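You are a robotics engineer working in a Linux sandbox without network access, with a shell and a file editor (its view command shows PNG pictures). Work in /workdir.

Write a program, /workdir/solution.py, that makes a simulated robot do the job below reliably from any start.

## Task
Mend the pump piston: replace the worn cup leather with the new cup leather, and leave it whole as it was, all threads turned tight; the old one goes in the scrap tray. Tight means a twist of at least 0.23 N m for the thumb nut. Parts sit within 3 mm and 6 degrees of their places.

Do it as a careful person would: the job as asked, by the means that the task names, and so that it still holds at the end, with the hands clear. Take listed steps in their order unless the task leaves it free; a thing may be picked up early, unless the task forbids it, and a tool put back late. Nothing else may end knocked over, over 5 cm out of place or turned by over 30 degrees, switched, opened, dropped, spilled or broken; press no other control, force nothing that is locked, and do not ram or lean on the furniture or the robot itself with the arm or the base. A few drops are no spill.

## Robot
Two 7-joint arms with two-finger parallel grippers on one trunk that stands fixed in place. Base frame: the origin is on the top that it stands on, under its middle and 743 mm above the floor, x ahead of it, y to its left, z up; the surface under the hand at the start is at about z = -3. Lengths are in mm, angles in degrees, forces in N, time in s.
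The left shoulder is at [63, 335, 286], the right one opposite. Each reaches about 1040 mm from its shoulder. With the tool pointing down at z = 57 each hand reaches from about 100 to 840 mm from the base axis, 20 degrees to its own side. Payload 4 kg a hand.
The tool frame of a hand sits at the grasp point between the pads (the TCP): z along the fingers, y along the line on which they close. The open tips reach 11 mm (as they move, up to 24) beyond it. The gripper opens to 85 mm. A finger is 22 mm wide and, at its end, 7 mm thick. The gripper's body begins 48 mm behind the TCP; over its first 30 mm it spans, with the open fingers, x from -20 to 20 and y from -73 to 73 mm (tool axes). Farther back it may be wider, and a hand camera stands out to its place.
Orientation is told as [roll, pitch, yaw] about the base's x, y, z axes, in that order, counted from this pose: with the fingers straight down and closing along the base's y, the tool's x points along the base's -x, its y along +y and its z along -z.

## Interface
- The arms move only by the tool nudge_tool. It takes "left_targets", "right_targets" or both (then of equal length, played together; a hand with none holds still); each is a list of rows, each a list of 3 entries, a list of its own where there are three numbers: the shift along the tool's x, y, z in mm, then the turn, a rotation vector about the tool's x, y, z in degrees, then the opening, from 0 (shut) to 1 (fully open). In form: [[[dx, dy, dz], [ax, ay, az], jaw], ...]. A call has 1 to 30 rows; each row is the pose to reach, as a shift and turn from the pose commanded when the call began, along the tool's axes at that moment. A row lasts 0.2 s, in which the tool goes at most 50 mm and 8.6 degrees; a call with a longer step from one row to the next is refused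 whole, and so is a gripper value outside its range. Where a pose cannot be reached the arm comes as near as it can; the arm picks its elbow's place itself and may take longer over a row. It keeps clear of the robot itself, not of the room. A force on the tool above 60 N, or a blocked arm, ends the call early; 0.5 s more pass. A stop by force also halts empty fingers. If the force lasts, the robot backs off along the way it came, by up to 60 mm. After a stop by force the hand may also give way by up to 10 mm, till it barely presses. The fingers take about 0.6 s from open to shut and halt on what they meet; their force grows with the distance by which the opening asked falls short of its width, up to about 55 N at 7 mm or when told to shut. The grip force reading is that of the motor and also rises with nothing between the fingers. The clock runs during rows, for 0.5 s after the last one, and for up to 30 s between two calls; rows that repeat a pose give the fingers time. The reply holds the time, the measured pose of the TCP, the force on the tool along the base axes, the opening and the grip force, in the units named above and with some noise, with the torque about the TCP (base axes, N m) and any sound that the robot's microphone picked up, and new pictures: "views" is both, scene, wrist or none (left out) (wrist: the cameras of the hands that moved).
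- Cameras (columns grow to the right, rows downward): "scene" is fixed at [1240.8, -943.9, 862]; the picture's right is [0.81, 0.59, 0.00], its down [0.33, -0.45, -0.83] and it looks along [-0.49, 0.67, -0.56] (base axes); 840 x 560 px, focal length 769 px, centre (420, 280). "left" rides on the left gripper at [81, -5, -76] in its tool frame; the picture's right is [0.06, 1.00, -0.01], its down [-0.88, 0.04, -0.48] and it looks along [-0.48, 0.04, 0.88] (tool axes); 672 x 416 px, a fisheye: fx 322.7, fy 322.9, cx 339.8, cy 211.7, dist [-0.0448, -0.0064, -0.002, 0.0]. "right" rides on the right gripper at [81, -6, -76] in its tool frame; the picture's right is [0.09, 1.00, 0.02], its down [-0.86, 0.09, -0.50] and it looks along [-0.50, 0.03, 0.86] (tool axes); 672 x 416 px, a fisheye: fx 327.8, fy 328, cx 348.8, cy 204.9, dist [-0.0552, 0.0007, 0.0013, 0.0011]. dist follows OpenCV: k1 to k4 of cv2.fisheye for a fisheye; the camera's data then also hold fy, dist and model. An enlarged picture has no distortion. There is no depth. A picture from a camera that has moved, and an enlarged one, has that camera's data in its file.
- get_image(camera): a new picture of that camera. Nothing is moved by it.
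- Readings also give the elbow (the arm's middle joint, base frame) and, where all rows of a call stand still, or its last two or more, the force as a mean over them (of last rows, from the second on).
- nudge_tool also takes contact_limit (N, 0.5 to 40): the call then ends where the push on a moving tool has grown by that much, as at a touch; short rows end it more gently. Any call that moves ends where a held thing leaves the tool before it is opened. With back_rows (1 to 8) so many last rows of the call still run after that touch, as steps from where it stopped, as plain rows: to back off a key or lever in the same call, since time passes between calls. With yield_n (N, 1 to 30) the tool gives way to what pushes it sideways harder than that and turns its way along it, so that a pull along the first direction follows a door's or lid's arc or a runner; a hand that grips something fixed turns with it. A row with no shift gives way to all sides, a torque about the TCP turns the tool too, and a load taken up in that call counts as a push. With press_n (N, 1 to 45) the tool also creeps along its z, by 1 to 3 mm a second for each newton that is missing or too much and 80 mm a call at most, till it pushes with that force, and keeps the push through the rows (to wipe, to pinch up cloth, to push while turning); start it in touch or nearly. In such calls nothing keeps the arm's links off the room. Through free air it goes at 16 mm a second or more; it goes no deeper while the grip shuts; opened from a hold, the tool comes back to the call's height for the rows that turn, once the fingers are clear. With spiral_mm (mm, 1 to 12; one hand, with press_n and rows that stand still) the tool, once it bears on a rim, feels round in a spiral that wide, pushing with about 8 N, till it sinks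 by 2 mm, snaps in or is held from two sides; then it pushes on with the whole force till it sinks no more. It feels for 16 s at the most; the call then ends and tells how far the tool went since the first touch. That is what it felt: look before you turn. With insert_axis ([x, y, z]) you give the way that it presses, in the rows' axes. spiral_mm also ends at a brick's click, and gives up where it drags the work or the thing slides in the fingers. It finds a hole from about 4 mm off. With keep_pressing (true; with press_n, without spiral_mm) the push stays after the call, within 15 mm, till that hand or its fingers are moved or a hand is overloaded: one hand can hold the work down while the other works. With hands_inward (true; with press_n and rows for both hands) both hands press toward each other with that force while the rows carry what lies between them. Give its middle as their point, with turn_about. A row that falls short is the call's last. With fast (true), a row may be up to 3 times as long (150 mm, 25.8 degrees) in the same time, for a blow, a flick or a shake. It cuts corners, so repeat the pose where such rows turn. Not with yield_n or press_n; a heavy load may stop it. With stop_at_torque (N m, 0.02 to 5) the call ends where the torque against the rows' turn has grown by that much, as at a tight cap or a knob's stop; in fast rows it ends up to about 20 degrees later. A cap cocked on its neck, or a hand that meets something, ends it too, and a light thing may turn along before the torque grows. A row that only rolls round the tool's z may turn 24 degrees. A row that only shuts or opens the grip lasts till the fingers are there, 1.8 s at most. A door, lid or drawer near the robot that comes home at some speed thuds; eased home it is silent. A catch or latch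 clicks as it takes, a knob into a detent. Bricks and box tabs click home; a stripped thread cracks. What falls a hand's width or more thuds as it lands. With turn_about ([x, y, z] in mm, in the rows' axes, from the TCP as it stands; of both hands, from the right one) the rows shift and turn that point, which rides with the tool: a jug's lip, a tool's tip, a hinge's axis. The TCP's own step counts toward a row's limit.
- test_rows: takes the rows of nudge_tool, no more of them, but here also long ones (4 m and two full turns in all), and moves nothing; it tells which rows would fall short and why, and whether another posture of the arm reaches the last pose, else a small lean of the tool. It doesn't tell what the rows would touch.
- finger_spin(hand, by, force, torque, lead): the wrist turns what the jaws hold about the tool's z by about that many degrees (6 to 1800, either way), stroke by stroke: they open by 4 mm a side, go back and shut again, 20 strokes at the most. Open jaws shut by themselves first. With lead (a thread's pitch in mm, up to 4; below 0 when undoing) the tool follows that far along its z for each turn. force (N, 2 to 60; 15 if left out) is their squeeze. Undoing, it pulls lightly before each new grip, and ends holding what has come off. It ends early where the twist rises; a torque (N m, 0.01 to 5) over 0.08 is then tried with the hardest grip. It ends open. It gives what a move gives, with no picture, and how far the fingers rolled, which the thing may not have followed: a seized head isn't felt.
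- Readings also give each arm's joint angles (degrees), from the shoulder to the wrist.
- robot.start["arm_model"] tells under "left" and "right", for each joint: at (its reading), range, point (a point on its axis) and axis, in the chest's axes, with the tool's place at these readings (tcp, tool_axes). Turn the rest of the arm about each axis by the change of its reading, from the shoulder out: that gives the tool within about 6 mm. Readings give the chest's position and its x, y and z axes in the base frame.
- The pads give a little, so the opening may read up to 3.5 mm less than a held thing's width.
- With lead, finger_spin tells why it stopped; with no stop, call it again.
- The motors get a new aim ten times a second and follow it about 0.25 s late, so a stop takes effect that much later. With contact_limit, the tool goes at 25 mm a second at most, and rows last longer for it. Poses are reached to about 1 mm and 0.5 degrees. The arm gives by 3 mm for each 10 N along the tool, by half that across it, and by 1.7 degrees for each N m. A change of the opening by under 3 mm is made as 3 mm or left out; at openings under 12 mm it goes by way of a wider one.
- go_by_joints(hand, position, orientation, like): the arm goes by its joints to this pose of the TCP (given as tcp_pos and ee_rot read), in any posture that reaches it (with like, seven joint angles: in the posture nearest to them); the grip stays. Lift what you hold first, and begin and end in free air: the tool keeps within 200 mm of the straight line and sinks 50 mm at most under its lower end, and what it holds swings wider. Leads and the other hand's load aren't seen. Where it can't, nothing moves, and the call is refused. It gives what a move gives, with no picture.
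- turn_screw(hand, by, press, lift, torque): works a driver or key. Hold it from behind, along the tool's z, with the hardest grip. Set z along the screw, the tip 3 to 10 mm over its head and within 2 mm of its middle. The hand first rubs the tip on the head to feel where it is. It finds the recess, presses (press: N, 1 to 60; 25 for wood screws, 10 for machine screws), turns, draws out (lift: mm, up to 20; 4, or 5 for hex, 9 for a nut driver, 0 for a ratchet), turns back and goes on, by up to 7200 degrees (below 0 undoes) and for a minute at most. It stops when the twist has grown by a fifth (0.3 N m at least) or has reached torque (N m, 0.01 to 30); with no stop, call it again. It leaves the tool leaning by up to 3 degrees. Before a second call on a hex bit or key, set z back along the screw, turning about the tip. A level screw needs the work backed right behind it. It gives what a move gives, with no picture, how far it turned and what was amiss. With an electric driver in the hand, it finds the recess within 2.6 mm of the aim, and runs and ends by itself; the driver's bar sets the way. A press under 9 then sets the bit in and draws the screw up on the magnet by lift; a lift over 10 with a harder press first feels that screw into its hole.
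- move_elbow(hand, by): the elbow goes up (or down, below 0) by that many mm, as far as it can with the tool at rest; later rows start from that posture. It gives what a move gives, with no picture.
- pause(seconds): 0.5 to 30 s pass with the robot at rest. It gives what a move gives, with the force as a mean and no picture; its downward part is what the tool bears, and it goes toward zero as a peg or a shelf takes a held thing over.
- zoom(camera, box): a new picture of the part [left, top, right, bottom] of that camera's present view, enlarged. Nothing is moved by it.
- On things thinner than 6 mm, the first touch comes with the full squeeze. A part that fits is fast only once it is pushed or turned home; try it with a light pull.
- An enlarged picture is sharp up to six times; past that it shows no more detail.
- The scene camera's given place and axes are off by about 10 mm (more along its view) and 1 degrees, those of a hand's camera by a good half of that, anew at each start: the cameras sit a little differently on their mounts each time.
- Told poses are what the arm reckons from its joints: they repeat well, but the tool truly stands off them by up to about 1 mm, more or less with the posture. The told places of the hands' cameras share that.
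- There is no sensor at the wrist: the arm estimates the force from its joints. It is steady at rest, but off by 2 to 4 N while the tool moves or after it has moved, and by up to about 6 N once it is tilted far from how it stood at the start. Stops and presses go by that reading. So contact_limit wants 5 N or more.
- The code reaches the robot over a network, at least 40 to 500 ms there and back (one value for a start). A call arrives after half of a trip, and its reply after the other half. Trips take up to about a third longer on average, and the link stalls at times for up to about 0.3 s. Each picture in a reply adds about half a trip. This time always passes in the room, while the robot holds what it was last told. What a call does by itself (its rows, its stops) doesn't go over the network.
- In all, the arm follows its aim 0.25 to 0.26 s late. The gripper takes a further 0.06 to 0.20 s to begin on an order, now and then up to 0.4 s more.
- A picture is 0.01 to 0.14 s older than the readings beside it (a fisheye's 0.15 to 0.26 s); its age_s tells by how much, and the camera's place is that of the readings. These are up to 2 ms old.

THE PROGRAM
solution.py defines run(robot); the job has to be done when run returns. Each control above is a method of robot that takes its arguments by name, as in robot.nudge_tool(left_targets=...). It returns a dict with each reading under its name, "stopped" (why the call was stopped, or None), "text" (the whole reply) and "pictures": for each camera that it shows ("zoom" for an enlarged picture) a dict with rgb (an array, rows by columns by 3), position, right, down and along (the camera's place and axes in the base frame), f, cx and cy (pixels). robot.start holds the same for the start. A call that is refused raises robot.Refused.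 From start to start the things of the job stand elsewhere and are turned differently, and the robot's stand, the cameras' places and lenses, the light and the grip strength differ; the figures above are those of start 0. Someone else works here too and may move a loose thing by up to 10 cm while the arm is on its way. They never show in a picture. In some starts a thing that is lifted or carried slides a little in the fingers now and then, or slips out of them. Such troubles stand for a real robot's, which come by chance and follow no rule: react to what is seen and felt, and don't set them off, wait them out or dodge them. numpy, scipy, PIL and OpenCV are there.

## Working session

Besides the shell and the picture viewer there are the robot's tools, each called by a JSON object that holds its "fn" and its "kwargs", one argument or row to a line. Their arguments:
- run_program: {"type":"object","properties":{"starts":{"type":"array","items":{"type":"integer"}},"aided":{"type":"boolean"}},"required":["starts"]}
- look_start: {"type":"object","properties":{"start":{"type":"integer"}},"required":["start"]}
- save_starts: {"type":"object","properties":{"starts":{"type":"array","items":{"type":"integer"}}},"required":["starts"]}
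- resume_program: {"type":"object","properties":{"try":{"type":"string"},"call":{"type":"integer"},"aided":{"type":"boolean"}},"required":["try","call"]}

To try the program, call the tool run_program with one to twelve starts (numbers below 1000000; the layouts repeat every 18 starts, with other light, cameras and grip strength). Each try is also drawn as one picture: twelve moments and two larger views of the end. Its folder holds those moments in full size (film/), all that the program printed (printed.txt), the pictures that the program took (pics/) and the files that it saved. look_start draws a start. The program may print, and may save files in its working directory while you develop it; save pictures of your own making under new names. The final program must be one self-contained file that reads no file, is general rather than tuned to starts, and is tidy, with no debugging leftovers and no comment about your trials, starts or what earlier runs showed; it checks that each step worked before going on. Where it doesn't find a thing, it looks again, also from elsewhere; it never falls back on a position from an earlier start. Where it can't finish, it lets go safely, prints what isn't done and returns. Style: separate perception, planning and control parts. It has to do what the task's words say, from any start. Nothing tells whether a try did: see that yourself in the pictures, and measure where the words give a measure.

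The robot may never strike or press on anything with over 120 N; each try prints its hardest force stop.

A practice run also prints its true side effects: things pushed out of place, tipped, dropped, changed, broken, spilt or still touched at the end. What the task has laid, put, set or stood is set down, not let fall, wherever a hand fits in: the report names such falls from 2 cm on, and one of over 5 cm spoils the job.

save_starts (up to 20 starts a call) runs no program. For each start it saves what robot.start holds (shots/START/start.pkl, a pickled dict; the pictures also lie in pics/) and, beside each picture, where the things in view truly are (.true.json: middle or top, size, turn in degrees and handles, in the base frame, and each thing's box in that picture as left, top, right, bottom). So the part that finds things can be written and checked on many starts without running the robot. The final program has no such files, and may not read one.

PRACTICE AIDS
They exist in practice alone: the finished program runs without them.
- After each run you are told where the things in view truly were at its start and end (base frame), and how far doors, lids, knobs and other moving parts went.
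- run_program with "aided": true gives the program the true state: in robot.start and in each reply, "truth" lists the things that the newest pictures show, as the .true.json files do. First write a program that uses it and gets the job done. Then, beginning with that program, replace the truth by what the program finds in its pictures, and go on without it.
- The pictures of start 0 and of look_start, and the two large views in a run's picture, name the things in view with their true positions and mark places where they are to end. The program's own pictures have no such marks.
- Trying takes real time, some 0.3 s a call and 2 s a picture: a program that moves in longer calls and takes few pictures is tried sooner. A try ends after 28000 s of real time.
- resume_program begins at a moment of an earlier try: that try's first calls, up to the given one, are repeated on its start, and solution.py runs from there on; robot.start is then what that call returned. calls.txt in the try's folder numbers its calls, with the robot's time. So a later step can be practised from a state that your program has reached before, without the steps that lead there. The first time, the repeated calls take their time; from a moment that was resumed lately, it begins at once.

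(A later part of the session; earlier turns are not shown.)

```bash
cd /workdir && ls dev dev/src && cat dev/mk.sh && cat dev/src/00_geometry.py dev/src/10_perception.py
```

```text
dev:
base.py
cal2.pkl
e1.py
e2.py
e3.py
e4.py
e5.py
e6.py
e7.py
e8.py
e9.py
mk.sh
off.py
spy.py
src
t1.py
t2.py
t3.py
t4.py
t5.py
t6.py
t7.py
t8.py
t9.py
t_kin.py

dev/src:
00_geometry.py
10_perception.py
12_parts.py
14_table.py
20_planning.py
30_control.py
#!/bin/bash
cd /workdir; cat dev/src/*.py dev/spy.py "$@" > solution.py; python -c "import runpy;runpy.run_path('solution.py')['run']"
"""Mend the pump piston: take the stack off its rod, swap the cup leather, build it up again.

The file has five parts: geometry, perception, planning, control and the job itself.
Lengths are in mm, angles in degrees, forces in N, all in the robot's base frame.
"""
import itertools
from dataclasses import dataclass, replace
from functools import cached_property

import cv2
import numpy as np
from scipy import ndimage
from scipy.optimize import least_squares
from scipy.spatial.transform import Rotation

# ======================================================================================
# Geometry
# ======================================================================================

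UP = np.array([0.0, 0.0, 1.0])
FULL_OPENING = 85.0


class Trouble(Exception):
    """A step did not work."""


def unit(v):
    return v / (np.linalg.norm(v, axis=-1, keepdims=True) + 1e-12)


def wrap(angle, period=360.0):
    return (angle + period / 2) % period - period / 2


def bearing(v):
    return float(np.degrees(np.arctan2(v[1], v[0])))


def level(heading):
    """The level unit vector of a bearing."""
    return np.array([np.cos(np.radians(heading)), np.sin(np.radians(heading)), 0.0])


def at_height(p, z):
    return np.array([p[0], p[1], z], float)


def apart(a, b):
    """The distance of two points as seen from above."""
    return float(np.hypot(a[0] - b[0], a[1] - b[1]))


def angle_between(a, b):
    return float(np.degrees(np.arccos(np.clip(unit(a) @ unit(b), -1, 1))))


def turn(vector):
    return Rotation.from_rotvec(vector, degrees=True).as_matrix()


def turn_vector(matrix):
    return Rotation.from_matrix(matrix).as_rotvec(degrees=True)


def across(axis):
    """Two unit vectors at right angles to an axis and to each other."""
    first = unit(np.cross(np.eye(3)[np.argmin(np.abs(axis))], axis))
    return first, np.cross(axis, first)


@dataclass(frozen=True, eq=False)
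class Pose:
    """A tool pose with the fingers closing on a level line.

    The hand's camera lies toward heading; tilt swings the fingertips from straight down
    toward heading.
    """
    p: np.ndarray
    heading: float
    tilt: float = 0.0

    @cached_property
    def axes(self):
        ahead, t = level(self.heading), np.radians(self.tilt)
        x, z = np.cos(t) * ahead + np.sin(t) * UP, np.sin(t) * ahead - np.cos(t) * UP
        return np.column_stack([x, level(self.heading - 90), z])

    @staticmethod
    def of(p, axes):
        return Pose(p, bearing(axes[:, 1]) + 90, bearing([-axes[2, 2], axes[2, 0]]))

    def shifted(self, by):
        return replace(self, p=self.p + by)

    def raised(self, by):
        return self.shifted(by * UP)


def tip_reach(opening):
    """How far the fingertips stand beyond the TCP; they swing on links of 57 mm."""
    return float(np.sqrt(57.15 ** 2 - (opening / 2 - 5.4) ** 2) - 32.9)


def finger_boxes(opening):
    """The fingers and the palm as boxes (low corner, high corner) in the tool frame."""
    half, tip = opening / 2, tip_reach(opening)
    finger = [((-11, half, tip - 38), (11, half + 7, tip)),
              ((-8, half + 7, tip - 38), (8, half + 13, tip - 6)),
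              ((-14, half + 1, tip - 54), (14, half + 32, tip - 37)),
              ((-14, min(half, 20), -84), (14, 62 + half / 4, tip - 54))]
    mirrored = [((a[0], -b[1], a[2]), (b[0], -a[1], b[2])) for a, b in finger]
    return np.array(finger + mirrored + [((-20, -42, -90), (20, 42, -48))], float)


BODY_BOXES = np.array([((-40, -40, -260), (40, 40, -88)), ((38, -16, -110), (95, 16, -70)),
                       ((-58, -20, -112), (-35, 20, -70)), ((35, -48, -152), (82, 48, -126))], float)


# ======================================================================================
# Perception
# ======================================================================================

@dataclass(frozen=True, eq=False)
class View:
    """A picture with its camera, the hand (TCP, axes, opening) that it rides on, and solids in the way."""
    picture: dict
    eye: np.ndarray
    axes: np.ndarray
    hand: tuple = None
    cover: tuple = ()

    @staticmethod
    def of(picture, hand=None):
        axes = np.column_stack([picture[name] for name in ("right", "down", "along")])
        return View(picture, np.array(picture["position"], float), axes, hand)

    def corrected(self, error):
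        """The view with its camera shifted and turned along the camera's own axes."""
        return replace(self, eye=self.eye + self.axes @ error[:3], axes=self.axes @ turn(error[3:]))

    def past(self, *solids):
        """The view, with these solids known to hide what is behind them."""
        return replace(self, cover=solids)

    def coarsened(self, p, pixels_per_mm):
        """The view with its picture shrunk to so many pixels a millimetre at a place."""
        lens, by = self.picture, pixels_per_mm / self.pixels_per_mm(p)
        if by >= 1:
            return self
        rgb = cv2.resize(lens["rgb"], None, fx=by, fy=by, interpolation=cv2.INTER_AREA)
        return replace(self, picture=dict(lens, rgb=rgb, f=by * lens["f"], fy=by * lens.get("fy", lens["f"]),
                                          cx=by * (lens["cx"] + 0.5) - 0.5, cy=by * (lens["cy"] + 0.5) - 0.5))

    def project(self, points):
        lens, q = self.picture, (points - self.eye) @ self.axes
        if lens.get("model") == "fisheye":
            off = np.hypot(q[..., 0], q[..., 1]) + 1e-9
            angle = np.minimum(np.arctan2(off, q[..., 2]), 1.6)
            gain = angle * np.polyval([*lens["dist"][::-1], 1], angle ** 2) / off
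        else:
            gain = 1 / np.maximum(q[..., 2], 1.0)
        return q[..., :2] * gain[..., None] * [lens["f"], lens.get("fy", lens["f"])] + [lens["cx"], lens["cy"]]

    def pixels_per_mm(self, p):
        return self.picture["f"] / np.linalg.norm(p - self.eye)

    @property
    def size(self):
        return np.array(self.picture["rgb"].shape[1::-1])

    def shows(self, points):
        """Which points lie in the picture, and neither behind the fingers nor behind its cover."""
        pixels = self.project(points)
        shown = ((pixels > 2) & (pixels < self.size - 3)).all(-1)
        for solid in self.cover:
            shown &= ~solid.hides(points, self.eye)
        if self.hand is not None:
            p, axes, opening = self.hand
            eye, ways = (self.eye - p) @ axes, (points - self.eye) @ axes + 1e-9
            for box in finger_boxes(opening):
                ends = (box - eye) / ways[..., None, :]
                shown &= ends.min(-2).max(-1) > np.minimum(ends.max(-2).min(-1), 1)
        return shown

    def lookup(self, image, points):
        pixels = np.clip(np.rint(self.project(points)), 0, self.size - 1).astype(int)
        return image[pixels[..., 1], pixels[..., 0]]

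    @cached_property
    def tones(self):
        """The picture on a log scale, on which contrast does not hang on the light."""
        return cv2.GaussianBlur(np.log(np.float32(self.picture["rgb"]) + 12), (0, 0), 1.0)

    @cached_property
    def edges(self):
        """Per pixel a complex number: its size tells how clear an edge is, its angle is twice the edge normal's."""
        slope = cv2.Scharr(self.tones, -1, 1, 0) / 32 + 1j * cv2.Scharr(self.tones, -1, 0, 1) / 32
        power = (np.abs(slope) ** 2).sum(-1)
        return (slope ** 2).sum(-1) / (power + 4 * np.median(power) + 2e-4)

    def normals(self, points, tangents):
        along = unit(self.project(points + 0.1 * tangents) - self.project(points))
        return along[:, ::-1] * [1, -1]


@dataclass(frozen=True, eq=False)
class Solid:
    """Tubes on a common axis; each row holds inner radius, outer radius, low end and high end."""
    tubes: np.ndarray
    foot: np.ndarray
    axis: np.ndarray

    @property
    def radius(self):
        return self.tubes[:, 1].max()

    @property
    def height(self):
        return self.tubes[:, 3].max()

    def at(self, height):
        return self.foot + height * self.axis

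    @property
    def middle(self):
        return self.at((self.tubes[:, 2].min() + self.height) / 2)

    def moved(self, shift, rotation=np.eye(3), about=np.zeros(3)):
        return Solid(self.tubes, about + shift + rotation @ (self.foot - about), rotation @ self.axis)

    def outline(self, eye, spacing):
        """Points and tangents of the rims and flanks that can be seen from a place."""
        first, second = across(self.axis)
        to_eye = np.array([first, second]) @ (eye - self.foot)
        points, tangents = [], []
        for inner, outer, low, high in self.tubes:
            for radius, height in itertools.product((inner, outer), (low, high)):
                angles = np.linspace(0, 2 * np.pi, int(2 * np.pi * radius / spacing), endpoint=False)
                spokes = np.outer(np.cos(angles), first) + np.outer(np.sin(angles), second)
                points.append(self.at(height) + radius * spokes)
                tangents.append(np.cross(self.axis, spokes))
            if np.linalg.norm(to_eye) > 1.3 * outer:
                heights = np.arange(low + spacing / 2, high, spacing)
                for side in (-1, 1):
                    angle = np.radians(bearing(to_eye)) + side * np.arccos(outer / np.linalg.norm(to_eye))
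                    points.append(self.at(heights[:, None]) + outer * (np.cos(angle) * first + np.sin(angle) * second))
                    tangents.append(np.tile(self.axis, (len(heights), 1)))
        points, tangents = np.vstack(points), np.vstack(tangents)
        seen = ~self.hides(points, eye)
        return points[seen], tangents[seen]

    def surface(self, eye):
        """Points spread over the faces that can be seen from a place."""
        first, second = across(self.axis)
        points = []
        for (inner, outer, low, high), share in itertools.product(self.tubes, (0.3, 0.8)):
            ring = inner + share * (outer - inner)
            for radius, height, width in ((ring, low, outer - inner), (ring, high, outer - inner),
                                          (outer, low + share * (high - low), high - low)):
                angles = np.linspace(0, 2 * np.pi, int(radius * width / 8), endpoint=False)[:, None]
                points.append(self.at(height) + radius * (np.cos(angles) * first + np.sin(angles) * second))
        points = np.vstack(points)
        return points[~self.hides(points, eye)]

    def hides(self, points, eye, skin=0.15):
        frame = np.array([*across(self.axis), self.axis])
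        start, way = (points - self.foot) @ frame.T, (eye - points) @ frame.T + 1e-9
        nearest = -(start[:, :2] * way[:, :2]).sum(1) / (way[:, :2] ** 2).sum(1)
        hidden = np.zeros(len(points), bool)
        for inner, outer, low, high in self.tubes:
            ends = np.sort(np.clip((np.array([[low + skin], [high - skin]]) - start[:, 2]) / way[:, 2], 0, 1), 0)
            shares = np.vstack([ends, np.clip(nearest, *ends)])
            radii = np.linalg.norm(start[:, :2] + shares[..., None] * way[:, :2], axis=-1)
            hidden |= (ends[1] > ends[0]) & (radii.min(0) < outer - skin) & (radii.max(0) > inner + skin)
        return hidden


def shown_outline(view, solid, spacing):
    """The outline's points that a view shows, their normals in the picture, and their share."""
    points, tangents = solid.outline(view.eye, spacing)
    shown = view.shows(points)
    return points[shown], view.normals(points[shown], tangents[shown]), shown.mean()


def agreement(view, solid, shifts=np.zeros((1, 3)), spacing=1.0):
    """How well the picture's edges follow the solid's outline, from 0 to 1, for each shift."""
    points, normals, share = shown_outline(view, solid, spacing)
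    if share < 0.4:
        return np.zeros(len(shifts))
    found = view.lookup(view.edges, points + shifts[:, None])
    return (found * (normals[:, 0] - 1j * normals[:, 1]) ** 2).real.mean(1)


def nearest_edges(view, pixels, normals, reach):
    """How far along its normal the likeliest edge lies from each pixel, and how clear it is."""
    steps = np.arange(-2 * reach, 2 * reach + 0.1, 0.25)
    track = np.float32(pixels[:, None] + steps[:, None] * normals[:, None])
    profile = cv2.remap(view.tones, track, None, cv2.INTER_CUBIC, borderMode=cv2.BORDER_REPLICATE)
    slope = np.linalg.norm(ndimage.gaussian_filter1d(profile, 2, axis=1, order=1, mode="nearest"), axis=2) / 0.25
    crest = slope >= ndimage.maximum_filter1d(slope, 7, axis=1)
    merit = crest * slope ** 2 / (slope ** 2 + 0.04 ** 2) * np.exp(-0.5 * (steps / reach) ** 2)
    return steps[merit.argmax(1)], merit.max(1)


def edge_misfit(view, solid, reach):
    """Pair the outline with edges within reach; gives the misfit as a function of view and solid."""
    points, normals, _ = shown_outline(view, solid, 1.0)
    if len(points) < 10:
        return lambda *_: np.zeros(0)
    reach = max(reach * view.pixels_per_mm(solid.middle), 1.2)
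    pixels = view.project(points)
    gaps, clarity = nearest_edges(view, pixels, normals, reach)

    def misfit(new_view, new):
        rotation = turn(np.degrees(np.cross(solid.axis, new.axis)))
        moved = new.foot + new.radius / solid.radius * (points - solid.foot) @ rotation.T
        miss = (((new_view.project(moved) - pixels) * normals).sum(1) - gaps) / (0.3 * reach)
        return np.sign(miss) * np.sqrt(0.2 * clarity * np.log1p(miss ** 2))

    return misfit


def adjusted(build, x, spread):
    """The numbers x for which the (view, solid) pairs of build(x) lie best on the pictures' edges."""
    first = x
    for reach in (1.5, 1.1, 0.8, 0.5, 0.4):
        misfits = [edge_misfit(view, solid, reach) for view, solid in build(x)]
        x = least_squares(lambda x: np.concatenate([(x - first) / spread] + [
            misfit(*pair) for misfit, pair in zip(misfits, build(x))]), x, max_nfev=8).x
    return x


def fitted(view, solid, rise=8.0, lean=0.01):
    """The solid moved onto the picture's edges; rise and lean tell how far off its height and axis may be."""
    hinges = np.array(across(solid.axis))

    def moved(x):
        return solid.moved(x[:3], turn(x[3:] @ hinges), solid.middle)

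    return moved(adjusted(lambda x: [(view, moved(x))], np.zeros(5), np.array([8, 8, rise, lean, lean])))


def clearness(view, solid):
    """How clearly the picture shows the solid just there, from 0 to 1."""
    return float(agreement(view.coarsened(solid.middle, 3.0), solid)[0])


def span(reach, step):
    return step * np.arange(-int(reach / step), int(reach / step) + 1)


def best_apart(places, scores, count, gap):
    """The indices of the best places that keep a gap between them."""
    scores, chosen = scores.astype(float), []
    while len(chosen) < count and scores.max() > 0:
        chosen.append(scores.argmax())
        scores[np.linalg.norm(places - places[chosen[-1]], axis=1) < gap] = 0
    return chosen


def located(view, solid, reach, rise, lean=0.01):
    """The solid where the picture shows it best, within reach sideways and rise in height."""
    sight = solid.middle - view.eye
    slant = sight / max(abs(sight[2]), 0.3 * np.linalg.norm(sight))
    sideways = np.array([(x, y, 0) for x in span(reach, 1.0) for y in span(reach, 1.0)])
    depths = span(rise, 0.8 * np.linalg.norm(sight) / solid.radius / np.linalg.norm(slant))
    shifts = np.vstack([sideways + depth * slant for depth in depths])
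    scores = agreement(view.coarsened(solid.middle, 1.5), solid, shifts, 3.0)
    tries = [fitted(view, solid.moved(shifts[k]), rise, lean) for k in best_apart(shifts, scores, 3, 2.5)]
    return max(tries or [solid], key=lambda found: clearness(view, found))


def hue(tones):
    """Red and blue against green, of tones on the log scale."""
    return tones[..., [0, 2]] - tones[..., [1]]


def hue_of(view, solid):
    points = solid.surface(view.eye)
    points = points[view.shows(points)]
    return np.median(hue(view.lookup(view.tones, points)), axis=0) if len(points) else np.full(2, np.nan)


def scanned(view, solid, reach, tile=60.0):
    """Level shifts of the solid, up to reach, and how well the picture agrees with each."""
    shifts, scores = [np.zeros((1, 3))], [np.zeros(1)]
    for corner in itertools.product(span(reach + tile / 2, tile), span(reach + tile / 2, tile), [0]):
        there = solid.moved(np.array(corner))
        grain = view.pixels_per_mm(there.middle)
        if view.shows(there.middle[None])[0] and grain * there.radius > 8:
            steps = span(tile / 2, 1.2 / grain)
            within = np.array(list(itertools.product(steps, steps, [0])))
            shifts.append(corner + within)
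            scores.append(agreement(view, there, within, 3.0))
    return np.vstack(shifts), np.concatenate(scores)
```

```bash
cd /workdir && cat dev/src/12_parts.py dev/src/14_table.py
```

```text
@dataclass(frozen=True, eq=False)
class Part:
    """A part of the piston at scale 1."""
    name: str
    tubes: tuple
    seat: float                    # height of its foot over the table when it is on the rod
    hue: tuple
    width: float                   # where it is gripped
    pinch: float                   # height over its foot at which it is gripped
    tilt: float = 0.0              # of the tool, so that the palm passes the rod
    squeeze: float = FULL_OPENING  # how far under its width the fingers are told to go

    def solid(self, foot, scale, axis=UP):
        return Solid(scale * np.array(self.tubes), foot, axis)


WORN = Part("worn cup leather", ((24.7, 27.3, 0, 16.4), (5.4, 23.6, 0, 3.9)), 26.8, (0.05, -0.05), 55, 9, 40, 5)
NEW = replace(WORN, name="new cup leather", hue=(0.42, -0.6))
FOLLOWER = Part("brass follower", ((5.4, 22.5, 0, 5.8), (5.4, 13.45, 5.8, 23)), 30.5, (0.25, -0.7), 27, 19)
RUBBER = Part("valve rubber", ((5.6, 17.25, 0, 7.7),), 53.5, (0.75, 0.0), 34.5, 7, squeeze=4)
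WEIGHT = Part("valve weight", ((5.7, 12.4, 0, 12.3),), 61.3, (0.0, 0.0), 25, 7.5)
CAGE = Part("valve cage", ((19.3, 22.5, 0, 5.5), (5.5, 22.5, 45, 49), (5.5, 10.5, 49, 58.9)),
            36.3, (-0.15, -0.12), 21, 55.5)
NUT = Part("thumb nut", ((5.3, 15.35, 4.4, 14.3),), 95.2, (0.25, -0.7), 31, 8)
STACK = (FOLLOWER, RUBBER, WEIGHT, CAGE, NUT)


@dataclass(frozen=True, eq=False)
class Piston:
    """Where the rod's axis meets the table, the piston's scale, and how far the nut is from tight."""
    foot: np.ndarray
    scale: float = 1.03
    slack: float = 1.0

    @property
    def table(self):
        return self.foot[2]

    @property
    def rod(self):
        return Solid(self.scale * np.array([(0, 4.8, 26.8, 109.5)]), self.foot, UP)

    @property
    def stand(self):
        return Solid(self.scale * np.array([(0, 76, 0, 14), (0, 40, 14, 26.8)]), self.foot, UP)

    @property
    def top(self):
        return self.rod.at(self.rod.height)

    def seated(self, part):
        return part.solid(self.foot + UP * (self.scale * part.seat + self.slack * (part is NUT)), self.scale)

    def outside(self):
        """What shows of the whole piston, as one solid: nut, cage roof and the leather's wall."""
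        tubes = [np.add(part.tubes[k], [0, 0, part.seat, part.seat]) for part, k in ((NUT, 0), (CAGE, 1), (WORN, 0))]
        return Solid(self.scale * np.array(tubes), self.foot, UP)


def piston_colours(view, piston):
    """How well the nut's brass stands out from the cage's green, from 0 to 1."""
    nut = piston.seated(NUT)
    contrast = np.subtract(NUT.hue, CAGE.hue)
    seen = hue_of(view, nut) - hue_of(view.past(nut), piston.seated(CAGE))
    return float(np.clip(np.nan_to_num(2 * seen @ contrast / (contrast @ contrast)), 0, 1))


def likely_pistons(view, guess, reach):
    """Places within reach of a guess where a picture may show the piston, the best first."""
    view = view.coarsened(guess.top, 1.0)
    shifts, scores = scanned(view, guess.outside(), reach)
    found = [(scores[k], replace(guess, foot=guess.foot + shifts[k])) for k in best_apart(shifts, scores, 12, 30)]
    return [piston for _, piston in sorted(found, key=lambda one: -one[0] * (0.5 + piston_colours(view, one[1])))]


def piston_in(view, guess, reach):
    """The piston as one enlarged picture shows it, or None."""
    for piston in likely_pistons(view, guess, reach)[:2]:
        outside = located(view, piston.outside(), 6, 30, lean=1.0)
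        piston = replace(piston, foot=outside.at(outside.height) - UP * outside.height)
        if clearness(view, outside) > 0.5 and piston_colours(view, piston) > 0.5:
            return piston
    return None


def calibrated(sightings, finely=True):
    """The hand camera's mounting error and the piston, from pairs of a view and the piston in it."""
    spread = np.array([4, 4, 8, 0.5, 0.5, 0.5, 50, 50, 50, 0.06, 2])
    first = np.r_[np.zeros(6), sightings[-1][1].foot, Piston.scale, Piston.slack]

    def misses(x):
        rows = [(x - first) / spread]
        for view, seen in sightings:
            true_view, sight = view.corrected(x[:6]), (seen.top - view.eye) @ view.axes / seen.scale
            miss = (Piston(x[6:9], x[9]).top - true_view.eye) @ true_view.axes - sight * x[9]
            rows.append((miss - 0.85 * unit(sight) * (miss @ unit(sight))) / (0.003 * np.linalg.norm(sight)))
        return np.concatenate(rows)

    def pairs(x):
        piston = Piston(x[6:9], x[9], x[10])
        nut, under = piston.seated(NUT), replace(piston.outside(), tubes=piston.outside().tubes[1:])
        views = [view.corrected(x[:6]) for view, _ in sightings]
        return [(view.past(piston.rod), nut) for view in views] + [(view.past(nut, piston.rod), under) for view in views]

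    x = least_squares(misses, first).x
    if finely:
        x = adjusted(pairs, x, spread)
    return x[:6], Piston(x[6:9], x[9], x[10])


TALLEST = 300.0  # taken for the height of whatever no view has seen past


def level_grid(centre, reach, step):
    """Points on the level of a centre, as rows by columns by 3."""
    x, y = np.meshgrid(span(reach, step), span(reach, step))
    return centre + np.dstack([x, y, 0 * x])


def round_about(view, piston):
    """Points on the table round the piston that a view shows."""
    points = np.array([piston.foot + radius * level(angle) for radius in range(100, 300, 10) for angle in range(0, 360, 4)])
    return points[view.shows(points)]


def hue_off_table(view, piston):
    """Per pixel, how its hue differs from the table's."""
    hues = hue(cv2.GaussianBlur(view.tones, (0, 0), 1.0))
    return hues - np.median(view.lookup(hues, round_about(view, piston)), axis=0)


def bare_table(view, piston):
    """The pixels of a wide view that show the bare table top."""
    steep = np.linalg.norm(ndimage.gaussian_gradient_magnitude(view.tones, 0.7, axes=(0, 1)), axis=2) > 0.085
    alike = np.linalg.norm(hue_off_table(view, piston) / [0.06, 0.13], axis=2) < 1
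    patches, _ = ndimage.label(ndimage.binary_opening(alike & ~steep, iterations=3))
    counts = np.bincount(view.lookup(patches, round_about(view, piston)))
    large = np.flatnonzero(counts[1:] > 0.08 * counts.sum()) + 1
    return ndimage.binary_dilation(np.isin(patches, large))


def height_map(views, piston, step=10.0):
    """A grid on the table, and the height under which no view has seen the table past each place."""
    grid = level_grid(piston.foot, 520, step)
    heights = np.full(grid.shape[:2], TALLEST)
    for view in views:
        bare = np.pad(bare_table(view, piston)[1:-1, 1:-1], 1)
        for z in np.arange(0, TALLEST, step):
            heights[view.lookup(bare, grid + z * UP) & (heights > z)] = z
    return grid, heights


@dataclass(frozen=True, eq=False)
class Tray:
    """The middle of the scrap tray's floor, its outer length and width, and its length's bearing."""
    FLOOR, RIM = 4.0, 26.0
    p: np.ndarray
    size: np.ndarray
    heading: float

    def inset(self, points):
        """How far inside the tray's outline the points lie."""
        local = (points - self.p) @ np.column_stack([level(self.heading), level(self.heading + 90)])
        return (self.size / 2 - np.abs(local)).min(-1)


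def tray_in(view, piston):
    """The tray as a blue-grey oblong that a wide view shows whole, or None."""
    grid = level_grid(piston.foot, 520, 2.0)
    blue = hue_off_table(view, piston) @ [-1, 1]
    foot, rim = (view.lookup(blue, grid + z * UP) for z in (0, Tray.RIM))
    found = []
    for least in np.arange(0.1, 0.8, 0.08):
        mask = ndimage.binary_fill_holes(foot > least) & ndimage.binary_fill_holes(rim > least)
        mask = cv2.morphologyEx(np.uint8(mask), cv2.MORPH_OPEN, cv2.getStructuringElement(cv2.MORPH_ELLIPSE, (9, 9)))
        for contour in cv2.findContours(mask, cv2.RETR_EXTERNAL, cv2.CHAIN_APPROX_NONE)[0]:
            middle, sides, heading = cv2.minAreaRect(contour)
            tray = Tray(grid[0, 0] + at_height(np.multiply(middle, 2), Tray.FLOOR), np.multiply(sides, 2), heading)
            if 80 < tray.size.min() < 130 and 100 < tray.size.max() < 165:
                full, inset = cv2.contourArea(contour) / np.prod(sides), tray.inset(grid)
                shade = np.median(foot[inset > 0])
                if full > 0.86 and shade > 0.22 and view.shows(grid[inset > -4] + Tray.RIM * UP).all():
                    found.append((shade + full - abs(least / shade - 0.3), tray))
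    return max(found, key=lambda one: one[0], default=(0, None))[1]
```

```bash
cd /workdir && cat dev/src/20_planning.py dev/src/30_control.py dev/spy.py
```

```text
# ======================================================================================
# Planning
# ======================================================================================

HIGH = 370.0  # a little above the height at which the hands start


def subdivided(path, step, turn_step=7.5):
    """The poses along a path, without its first, at most a step apart."""
    poses = []
    for a, b in zip(path, path[1:]):
        swing = np.hypot(b.heading - a.heading, b.tilt - a.tilt)
        count = int(max(np.linalg.norm(b.p - a.p) / step, swing / turn_step)) + 1
        poses += [between(a, b, (k + 1) / count) for k in range(count)]
    return poses


def between(a, b, share):
    return Pose(a.p + share * (b.p - a.p), a.heading + share * (b.heading - a.heading),
                a.tilt + share * (b.tilt - a.tilt))


class ArmModel:
    """What an arm reaches with its elbow up, and where its links are then."""

    def __init__(self, start, side):
        model = start["arm_model"][side]
        chest, chest_axes = np.array(start["chest position"]), np.array(start["chest axes"])
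        points = chest + np.array(model["point"]) @ chest_axes
        self.shoulder = at_height(points[0], points[1][2])
        self.upper = np.linalg.norm(points[3] - points[1])
        self.fore = np.linalg.norm(points[5] - points[3])
        self.hand = np.linalg.norm(chest + np.array(model["tcp"]) @ chest_axes - points[5])
        self.sense = float(np.sign(model["axis"][0][2]))

    def azimuth(self, p):
        return bearing(p - self.shoulder)

    def unwound(self, pose, joints=None):
        """The pose with its heading counted so that turning to it keeps off the wrist's stop."""
        middle = self.azimuth(pose.p)
        if joints is not None:
            middle += self.sense * (joints[6] + joints[4] * np.cos(np.radians(joints[5])))
        return replace(pose, heading=middle + wrap(pose.heading - middle))

    def links(self, pose):
        """The places of the elbow and the wrist, or None out of reach."""
        wrist = pose.p - self.hand * pose.axes[:, 2]
        span = np.linalg.norm(wrist - self.shoulder)
        if not 270 < span < self.upper + self.fore - 8 or apart(wrist, self.shoulder) < 150:
            return None
        way = (wrist - self.shoulder) / span
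        along = (self.upper ** 2 - self.fore ** 2 + span ** 2) / (2 * span)
        rise = unit(UP - way * way[2]) * np.sqrt(self.upper ** 2 - along ** 2)
        return self.shoulder + along * way + rise, wrist

    def posture(self, pose, bend=1):
        """The seven joint angles at a pose, with the wrist bent one way (1) or the other (-1)."""
        links = self.links(pose)
        if links is None:
            return None
        elbow, wrist = links
        azimuth = self.azimuth(wrist)
        upper, fore, side = unit(elbow - self.shoulder), unit(wrist - elbow), level(azimuth + 90)
        x, y, z = pose.axes.T
        under = np.cross(side, fore)
        roll = bearing([bend * z @ under, -bend * z @ side])
        bent = np.cos(np.radians(roll)) * under - np.sin(np.radians(roll)) * side
        hinge = np.cross(fore, bent)
        return np.array([self.sense * azimuth, bearing([upper[2], upper @ level(azimuth)]), 0.0,
                         angle_between(upper, fore), self.sense * roll, bearing([z @ fore, z @ bent]),
                         self.sense * bearing([-y @ hinge, x @ hinge])])

    def reaches(self, pose, bend=1):
        """Whether the arm takes the pose well away from its stops and from a straight wrist."""
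        joints = self.posture(pose, bend)
        return joints is not None and abs(joints[1]) < 115 and 14 < abs(joints[5]) < 108 and abs(joints[6]) < 160

    def follows(self, poses):
        """Whether the arm gets through the poses, after the first few, with no jump of its wrist."""
        postures = [self.posture(pose) for pose in poses]
        if any(joints is None or abs(joints[5]) < 8 or abs(joints[6]) > 170 for joints in postures):
            return False
        return np.abs(np.diff(postures, axis=0)[:, 6]).max(initial=0) < 90

    def drawn_in(self, pose):
        """The pose, moved toward or away from the shoulder as little as it takes to reach it."""
        outward = level(self.azimuth(pose.p))
        moved = (pose.shifted(by * outward) for by in sorted(range(-400, 201, 10), key=abs))
        return next((pose for pose in moved if self.reaches(pose)), pose)

    def arc(self, a, b):
        """Poses from a to b that swing round the shoulder."""
        first, last = self.azimuth(a.p), self.azimuth(b.p)
        poses = []
        for share in np.linspace(0, 1, len(subdivided([a, b], 25.0, 15.0)) + 1):
            radius = (1 - share) * apart(a.p, self.shoulder) + share * apart(b.p, self.shoulder)
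            pose = between(a, b, share)
            poses.append(replace(pose, p=at_height(self.shoulder + radius * level(first + share * (last - first)), pose.p[2])))
        return poses

    @property
    def rest(self):
        """A pose high up on the arm's own side."""
        azimuth = 0.0 if self.shoulder[1] > 0 else -15.0
        return Pose(at_height(self.shoulder + 450 * level(azimuth), HIGH), azimuth)


def column(p, radius, low, high):
    """Points on an upright cylinder's wall and top."""
    rings = [(radius, z) for z in np.arange(high, low, -15)] + [(r, high) for r in np.arange(0.1, radius, 10)]
    return np.array([at_height(p, z) + r * level(angle) for r, z in rings
                     for angle in np.linspace(0, 360, int(r) + 2)])


def cloud_of(solid):
    """Points on the outside of a solid."""
    first, second = across(solid.axis)
    points = np.vstack([column(np.zeros(3), outer, low - 1, high) for _, outer, low, high in solid.tubes])
    return solid.foot + points @ np.array([first, second, solid.axis])


def robot_cloud(arms):
    """Points on the mast and on the arms' pedestals."""
    return np.vstack([column(np.zeros(3), 30, 0, 700), column(np.zeros(3), 70, 0, 150)]
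                     + [column(arm.shoulder, 65, 0, arm.shoulder[2] + 60) for arm in arms])


def hand_boxes(opening, load=None):
    """The hand and its wrist, and a load given in the tool frame, as boxes."""
    boxes = [finger_boxes(opening), BODY_BOXES]
    if load is not None:
        points = cloud_of(load)
        boxes.append([(points.min(0), points.max(0))])
    return np.vstack(boxes)


def gap(pose, boxes, cloud, most=60.0):
    """The least distance from boxes in the tool frame to points; below zero inside them."""
    points = (cloud - pose.p) @ pose.axes
    points = points[((points > boxes[:, 0].min(0) - most) & (points < boxes[:, 1].max(0) + most)).all(1), None]
    outside = np.maximum(boxes[:, 0] - points, points - boxes[:, 1])
    return float((np.linalg.norm(outside.clip(0), axis=2) + outside.max(2).clip(None, 0)).min(initial=most))


def route(arm, start, goal, boxes, cloud, margin=22.0):
    """The lowest way up, over and down to a goal that keeps a margin, or else the clearest."""
    wanted = min(margin, gap(start, boxes, cloud) - 1, gap(goal, boxes, cloud) - 1)
    ways = []
    for z in np.arange(min(max(start.p[2], goal.p[2]), HIGH), HIGH + 25, 25):
        for tilted in (1, 0) if max(abs(start.tilt), abs(goal.tilt)) > 5 else (1,):
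            tops = [Pose(at_height(end.p, z), end.heading, tilted * end.tilt) for end in (start, goal)]
            lifts = [replace(top, tilt=end.tilt) for top, end in zip(tops, (start, goal))]
            way = (subdivided([start, lifts[0], tops[0]], 40.0, 15.0) + arm.arc(*tops)
                   + subdivided([tops[1], lifts[1], goal], 40.0, 15.0))
            way = [arm.drawn_in(pose) if pose.p[2] > min(start.p[2], goal.p[2]) + 30 else pose for pose in way]
            if arm.follows(way):
                ways.append((min(gap(pose, boxes, cloud) for pose in way), [start, *way, goal]))
                if ways[-1][0] >= wanted:
                    return ways[-1][1]
    clearest, way = max(ways, key=lambda one: one[0], default=(-np.inf, None))
    return way if clearest > min(wanted, 0) else None


def lookout(arm, target, turned, height):
    """A pose at a height whose camera, turned from the arm's direction, has a target well in view."""
    heading = arm.azimuth(target) + turned
    back = 0.4 * (height + 76 - target[2]) - 81
    return arm.drawn_in(Pose(at_height(target + back * level(heading), height), heading))


# ======================================================================================
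# Control
# ======================================================================================

TOOL_DOWN = np.diag([-1.0, 1.0, -1.0])


class Hand:
    """One arm with its gripper. Rows count from the commanded pose, so that is kept here."""

    MAX_ROWS = 30
    MAX_CALL_TURN = 150

    def __init__(self, robot, side):
        self.robot, self.side = robot, side
        self.reading = robot.start
        self.opening = min(self.width, FULL_OPENING)
        self.aim_p, self.aim_axes = self.p, self.axes
        self.arm = ArmModel(robot.start, side)
        self.first_view = View.of(robot.start["pictures"][side], (self.p, self.axes, self.width))
        self.camera_error = np.zeros(6)

    def read(self, name):
        return np.array(self.reading[f"{self.side}_{name}"], float)

    @property
    def p(self):
        return self.read("tcp_pos")

    @property
    def axes(self):
        return Rotation.from_euler("xyz", self.read("ee_rot"), degrees=True).as_matrix() @ TOOL_DOWN

    @property
    def pose(self):
        return Pose.of(self.aim_p, self.aim_axes)

    @property
    def width(self):
        return float(self.read("width"))

    @property
    def force(self):
        return self.read("mean force" if f"{self.side}_mean force" in self.reading else "force")

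    @property
    def joints(self):
        return self.read("joint angles")

    def call(self, control, **arguments):
        """Run a control that moves the hand by itself."""
        self.reading = getattr(self.robot, control)(hand=self.side, **arguments)
        self.aim_p, self.aim_axes = self.p, self.axes
        self.opening = 0.0 if self.read("grip_force") > 5 else self.width
        return self.reading

    def follow(self, poses, bound=False, **options):
        """Go through poses, one row each. Returns why the motion was stopped, or None."""
        poses = list(poses)
        while poses:
            rows = list(itertools.takewhile(lambda row: np.linalg.norm(row[1]) < self.MAX_CALL_TURN,
                                            map(self._row, poses[:self.MAX_ROWS])))
            batch, poses = poses[:len(rows)], poses[len(rows):]
            self.reading = self.robot.nudge_tool(**{f"{self.side}_targets": rows}, **options)
            stopped = self.reading["stopped"]
            if "out of reach" in self.reading["text"]:
                stopped = stopped or "out of reach"
            self._keep_aim(batch, stopped or "press_n" in options, bound and stopped != "out of reach")
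            if stopped:
                return stopped
        return None

    def _row(self, pose):
        return [(self.aim_axes.T @ (pose.p - self.aim_p)).tolist(),
                turn_vector(self.aim_axes.T @ pose.axes).tolist(),
                float(np.clip(self.opening / FULL_OPENING, 0, 1))]

    def _keep_aim(self, batch, cut_short, bound):
        """Reckon the commanded pose after a call, and draw it toward the measured one."""
        if cut_short:
            last = min(batch, key=lambda pose: np.linalg.norm(pose.p - self.p))
            way = unit(batch[-1].p - self.aim_p)
            aim = last.p + way * (way @ (self.p - last.p))
        else:
            last, aim = batch[-1], batch[-1].p
        miss, twist = self.p - aim, turn_vector(self.axes @ last.axes.T)
        if bound:
            miss, twist = np.zeros(3), np.zeros(3)
        self.aim_p = aim + miss * (0.25 if np.linalg.norm(miss) < 2.5 else 1.0)
        self.aim_axes = turn(twist * (0.25 if np.linalg.norm(twist) < 1.2 else 1.0)) @ last.axes

    def go(self, *goals, step=30.0, turn_step=7.5, settle=0, **options):
        """Go through goals on straight lines; a goal's heading counts from the one before."""
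        start = replace(self.pose, heading=goals[0].heading - wrap(goals[0].heading - self.pose.heading))
        return self.follow(subdivided([start, *goals], step, turn_step) + [goals[-1]] * settle, **options)

    def swing_to(self, pose, bend=1):
        """Go to a pose in free air by the joints, into the posture with the elbow up."""
        orientation = Rotation.from_matrix(pose.axes @ TOOL_DOWN).as_euler("xyz", degrees=True)
        self.call("go_by_joints", position=pose.p.tolist(), orientation=orientation.tolist(),
                  like=self.arm.posture(pose, bend).tolist())

    def raise_elbow(self):
        if abs(self.joints[2]) > 20:
            self.call("move_elbow", by=300)

    def look(self, target=None, radius=50.0):
        """The hand camera's whole picture, or the part of it round a target, enlarged."""
        if target is None:
            picture = self.robot.get_image(camera=self.side)["pictures"][self.side]
        else:
            p, axes, _ = self.first_view.hand
            view, target = self.first_view.corrected(self.camera_error), p + axes @ self.axes.T @ (target - self.p)
            half = min(radius * view.pixels_per_mm(target), view.size.min() / 2)
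            middle = np.clip(view.project(target), half, view.size - half)
            picture = self.robot.zoom(camera=self.side, box=[*(middle - half), *(middle + half)])["pictures"]["zoom"]
        return View.of(picture, (self.p, self.axes, self.width)).corrected(self.camera_error)

    def set_opening(self, opening):
        self.opening = float(np.clip(opening, 0, FULL_OPENING))
        row = [[0, 0, 0], [0, 0, 0], self.opening / FULL_OPENING]
        self.reading = self.robot.nudge_tool(**{f"{self.side}_targets": [row, row]})


import pickle,time
np.set_printoptions(precision=1,suppress=True,linewidth=200)
SKIP=('clock','chest','_tcp_pos','_ee_rot','_force','_mean force','_wrist_torque','_width','_grip_force','_joint angles','_elbow','joints allow','head pan','stopped')
class Spy:
    def __init__(s,robot):
        s.r=robot; s.start=robot.start; s.Refused=robot.Refused; s.T={t['name']:t for t in robot.start.get('truth') or []}; s.meta=[]; s.tag=''; s.last=robot.start; s.t0=time.time()
    def __getattr__(s,name):
        def f(**kw):
            r=getattr(s.r,name)(**kw)
            for t in r.get('truth') or []: s.T.setdefault(t['name'],{}).update(t)
            if 'clock' in r and 'left_width' in r and name not in('get_image','zoom'):
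                s.last=r
                side=kw.get('hand') or ('left' if 'left_targets' in kw else 'right'); g=lambda k:r.get(side+'_'+k)
                extra=[l for l in r['text'].split('\n') if not any(k in l.split(':')[0] for k in SKIP)]
                print(' ',name[:6],r['clock'],int(time.time()-s.t0),side[0],g('tcp_pos'),g('ee_rot'),'F',g('mean force') or g('force'),'T',g('wrist_torque')[2],'w',g('width'),g('grip_force'),'j',np.round(g('joint angles')).astype(int).tolist(),(r['stopped'] or '')[:110],extra or '')
            for c,p in (r.get('pictures') or {}).items():
                s.meta.append(dict(tag=s.tag,cam=kw.get('camera',c),kind=c,pic={k:v for k,v in p.items() if k!='rgb'},truth=r.get('truth'),read={k:v for k,v in s.last.items() if 'tcp' in k or 'rot' in k or 'width' in k}))
                pickle.dump(s.meta,open('meta.pkl','wb'))
            return r
        return f
```

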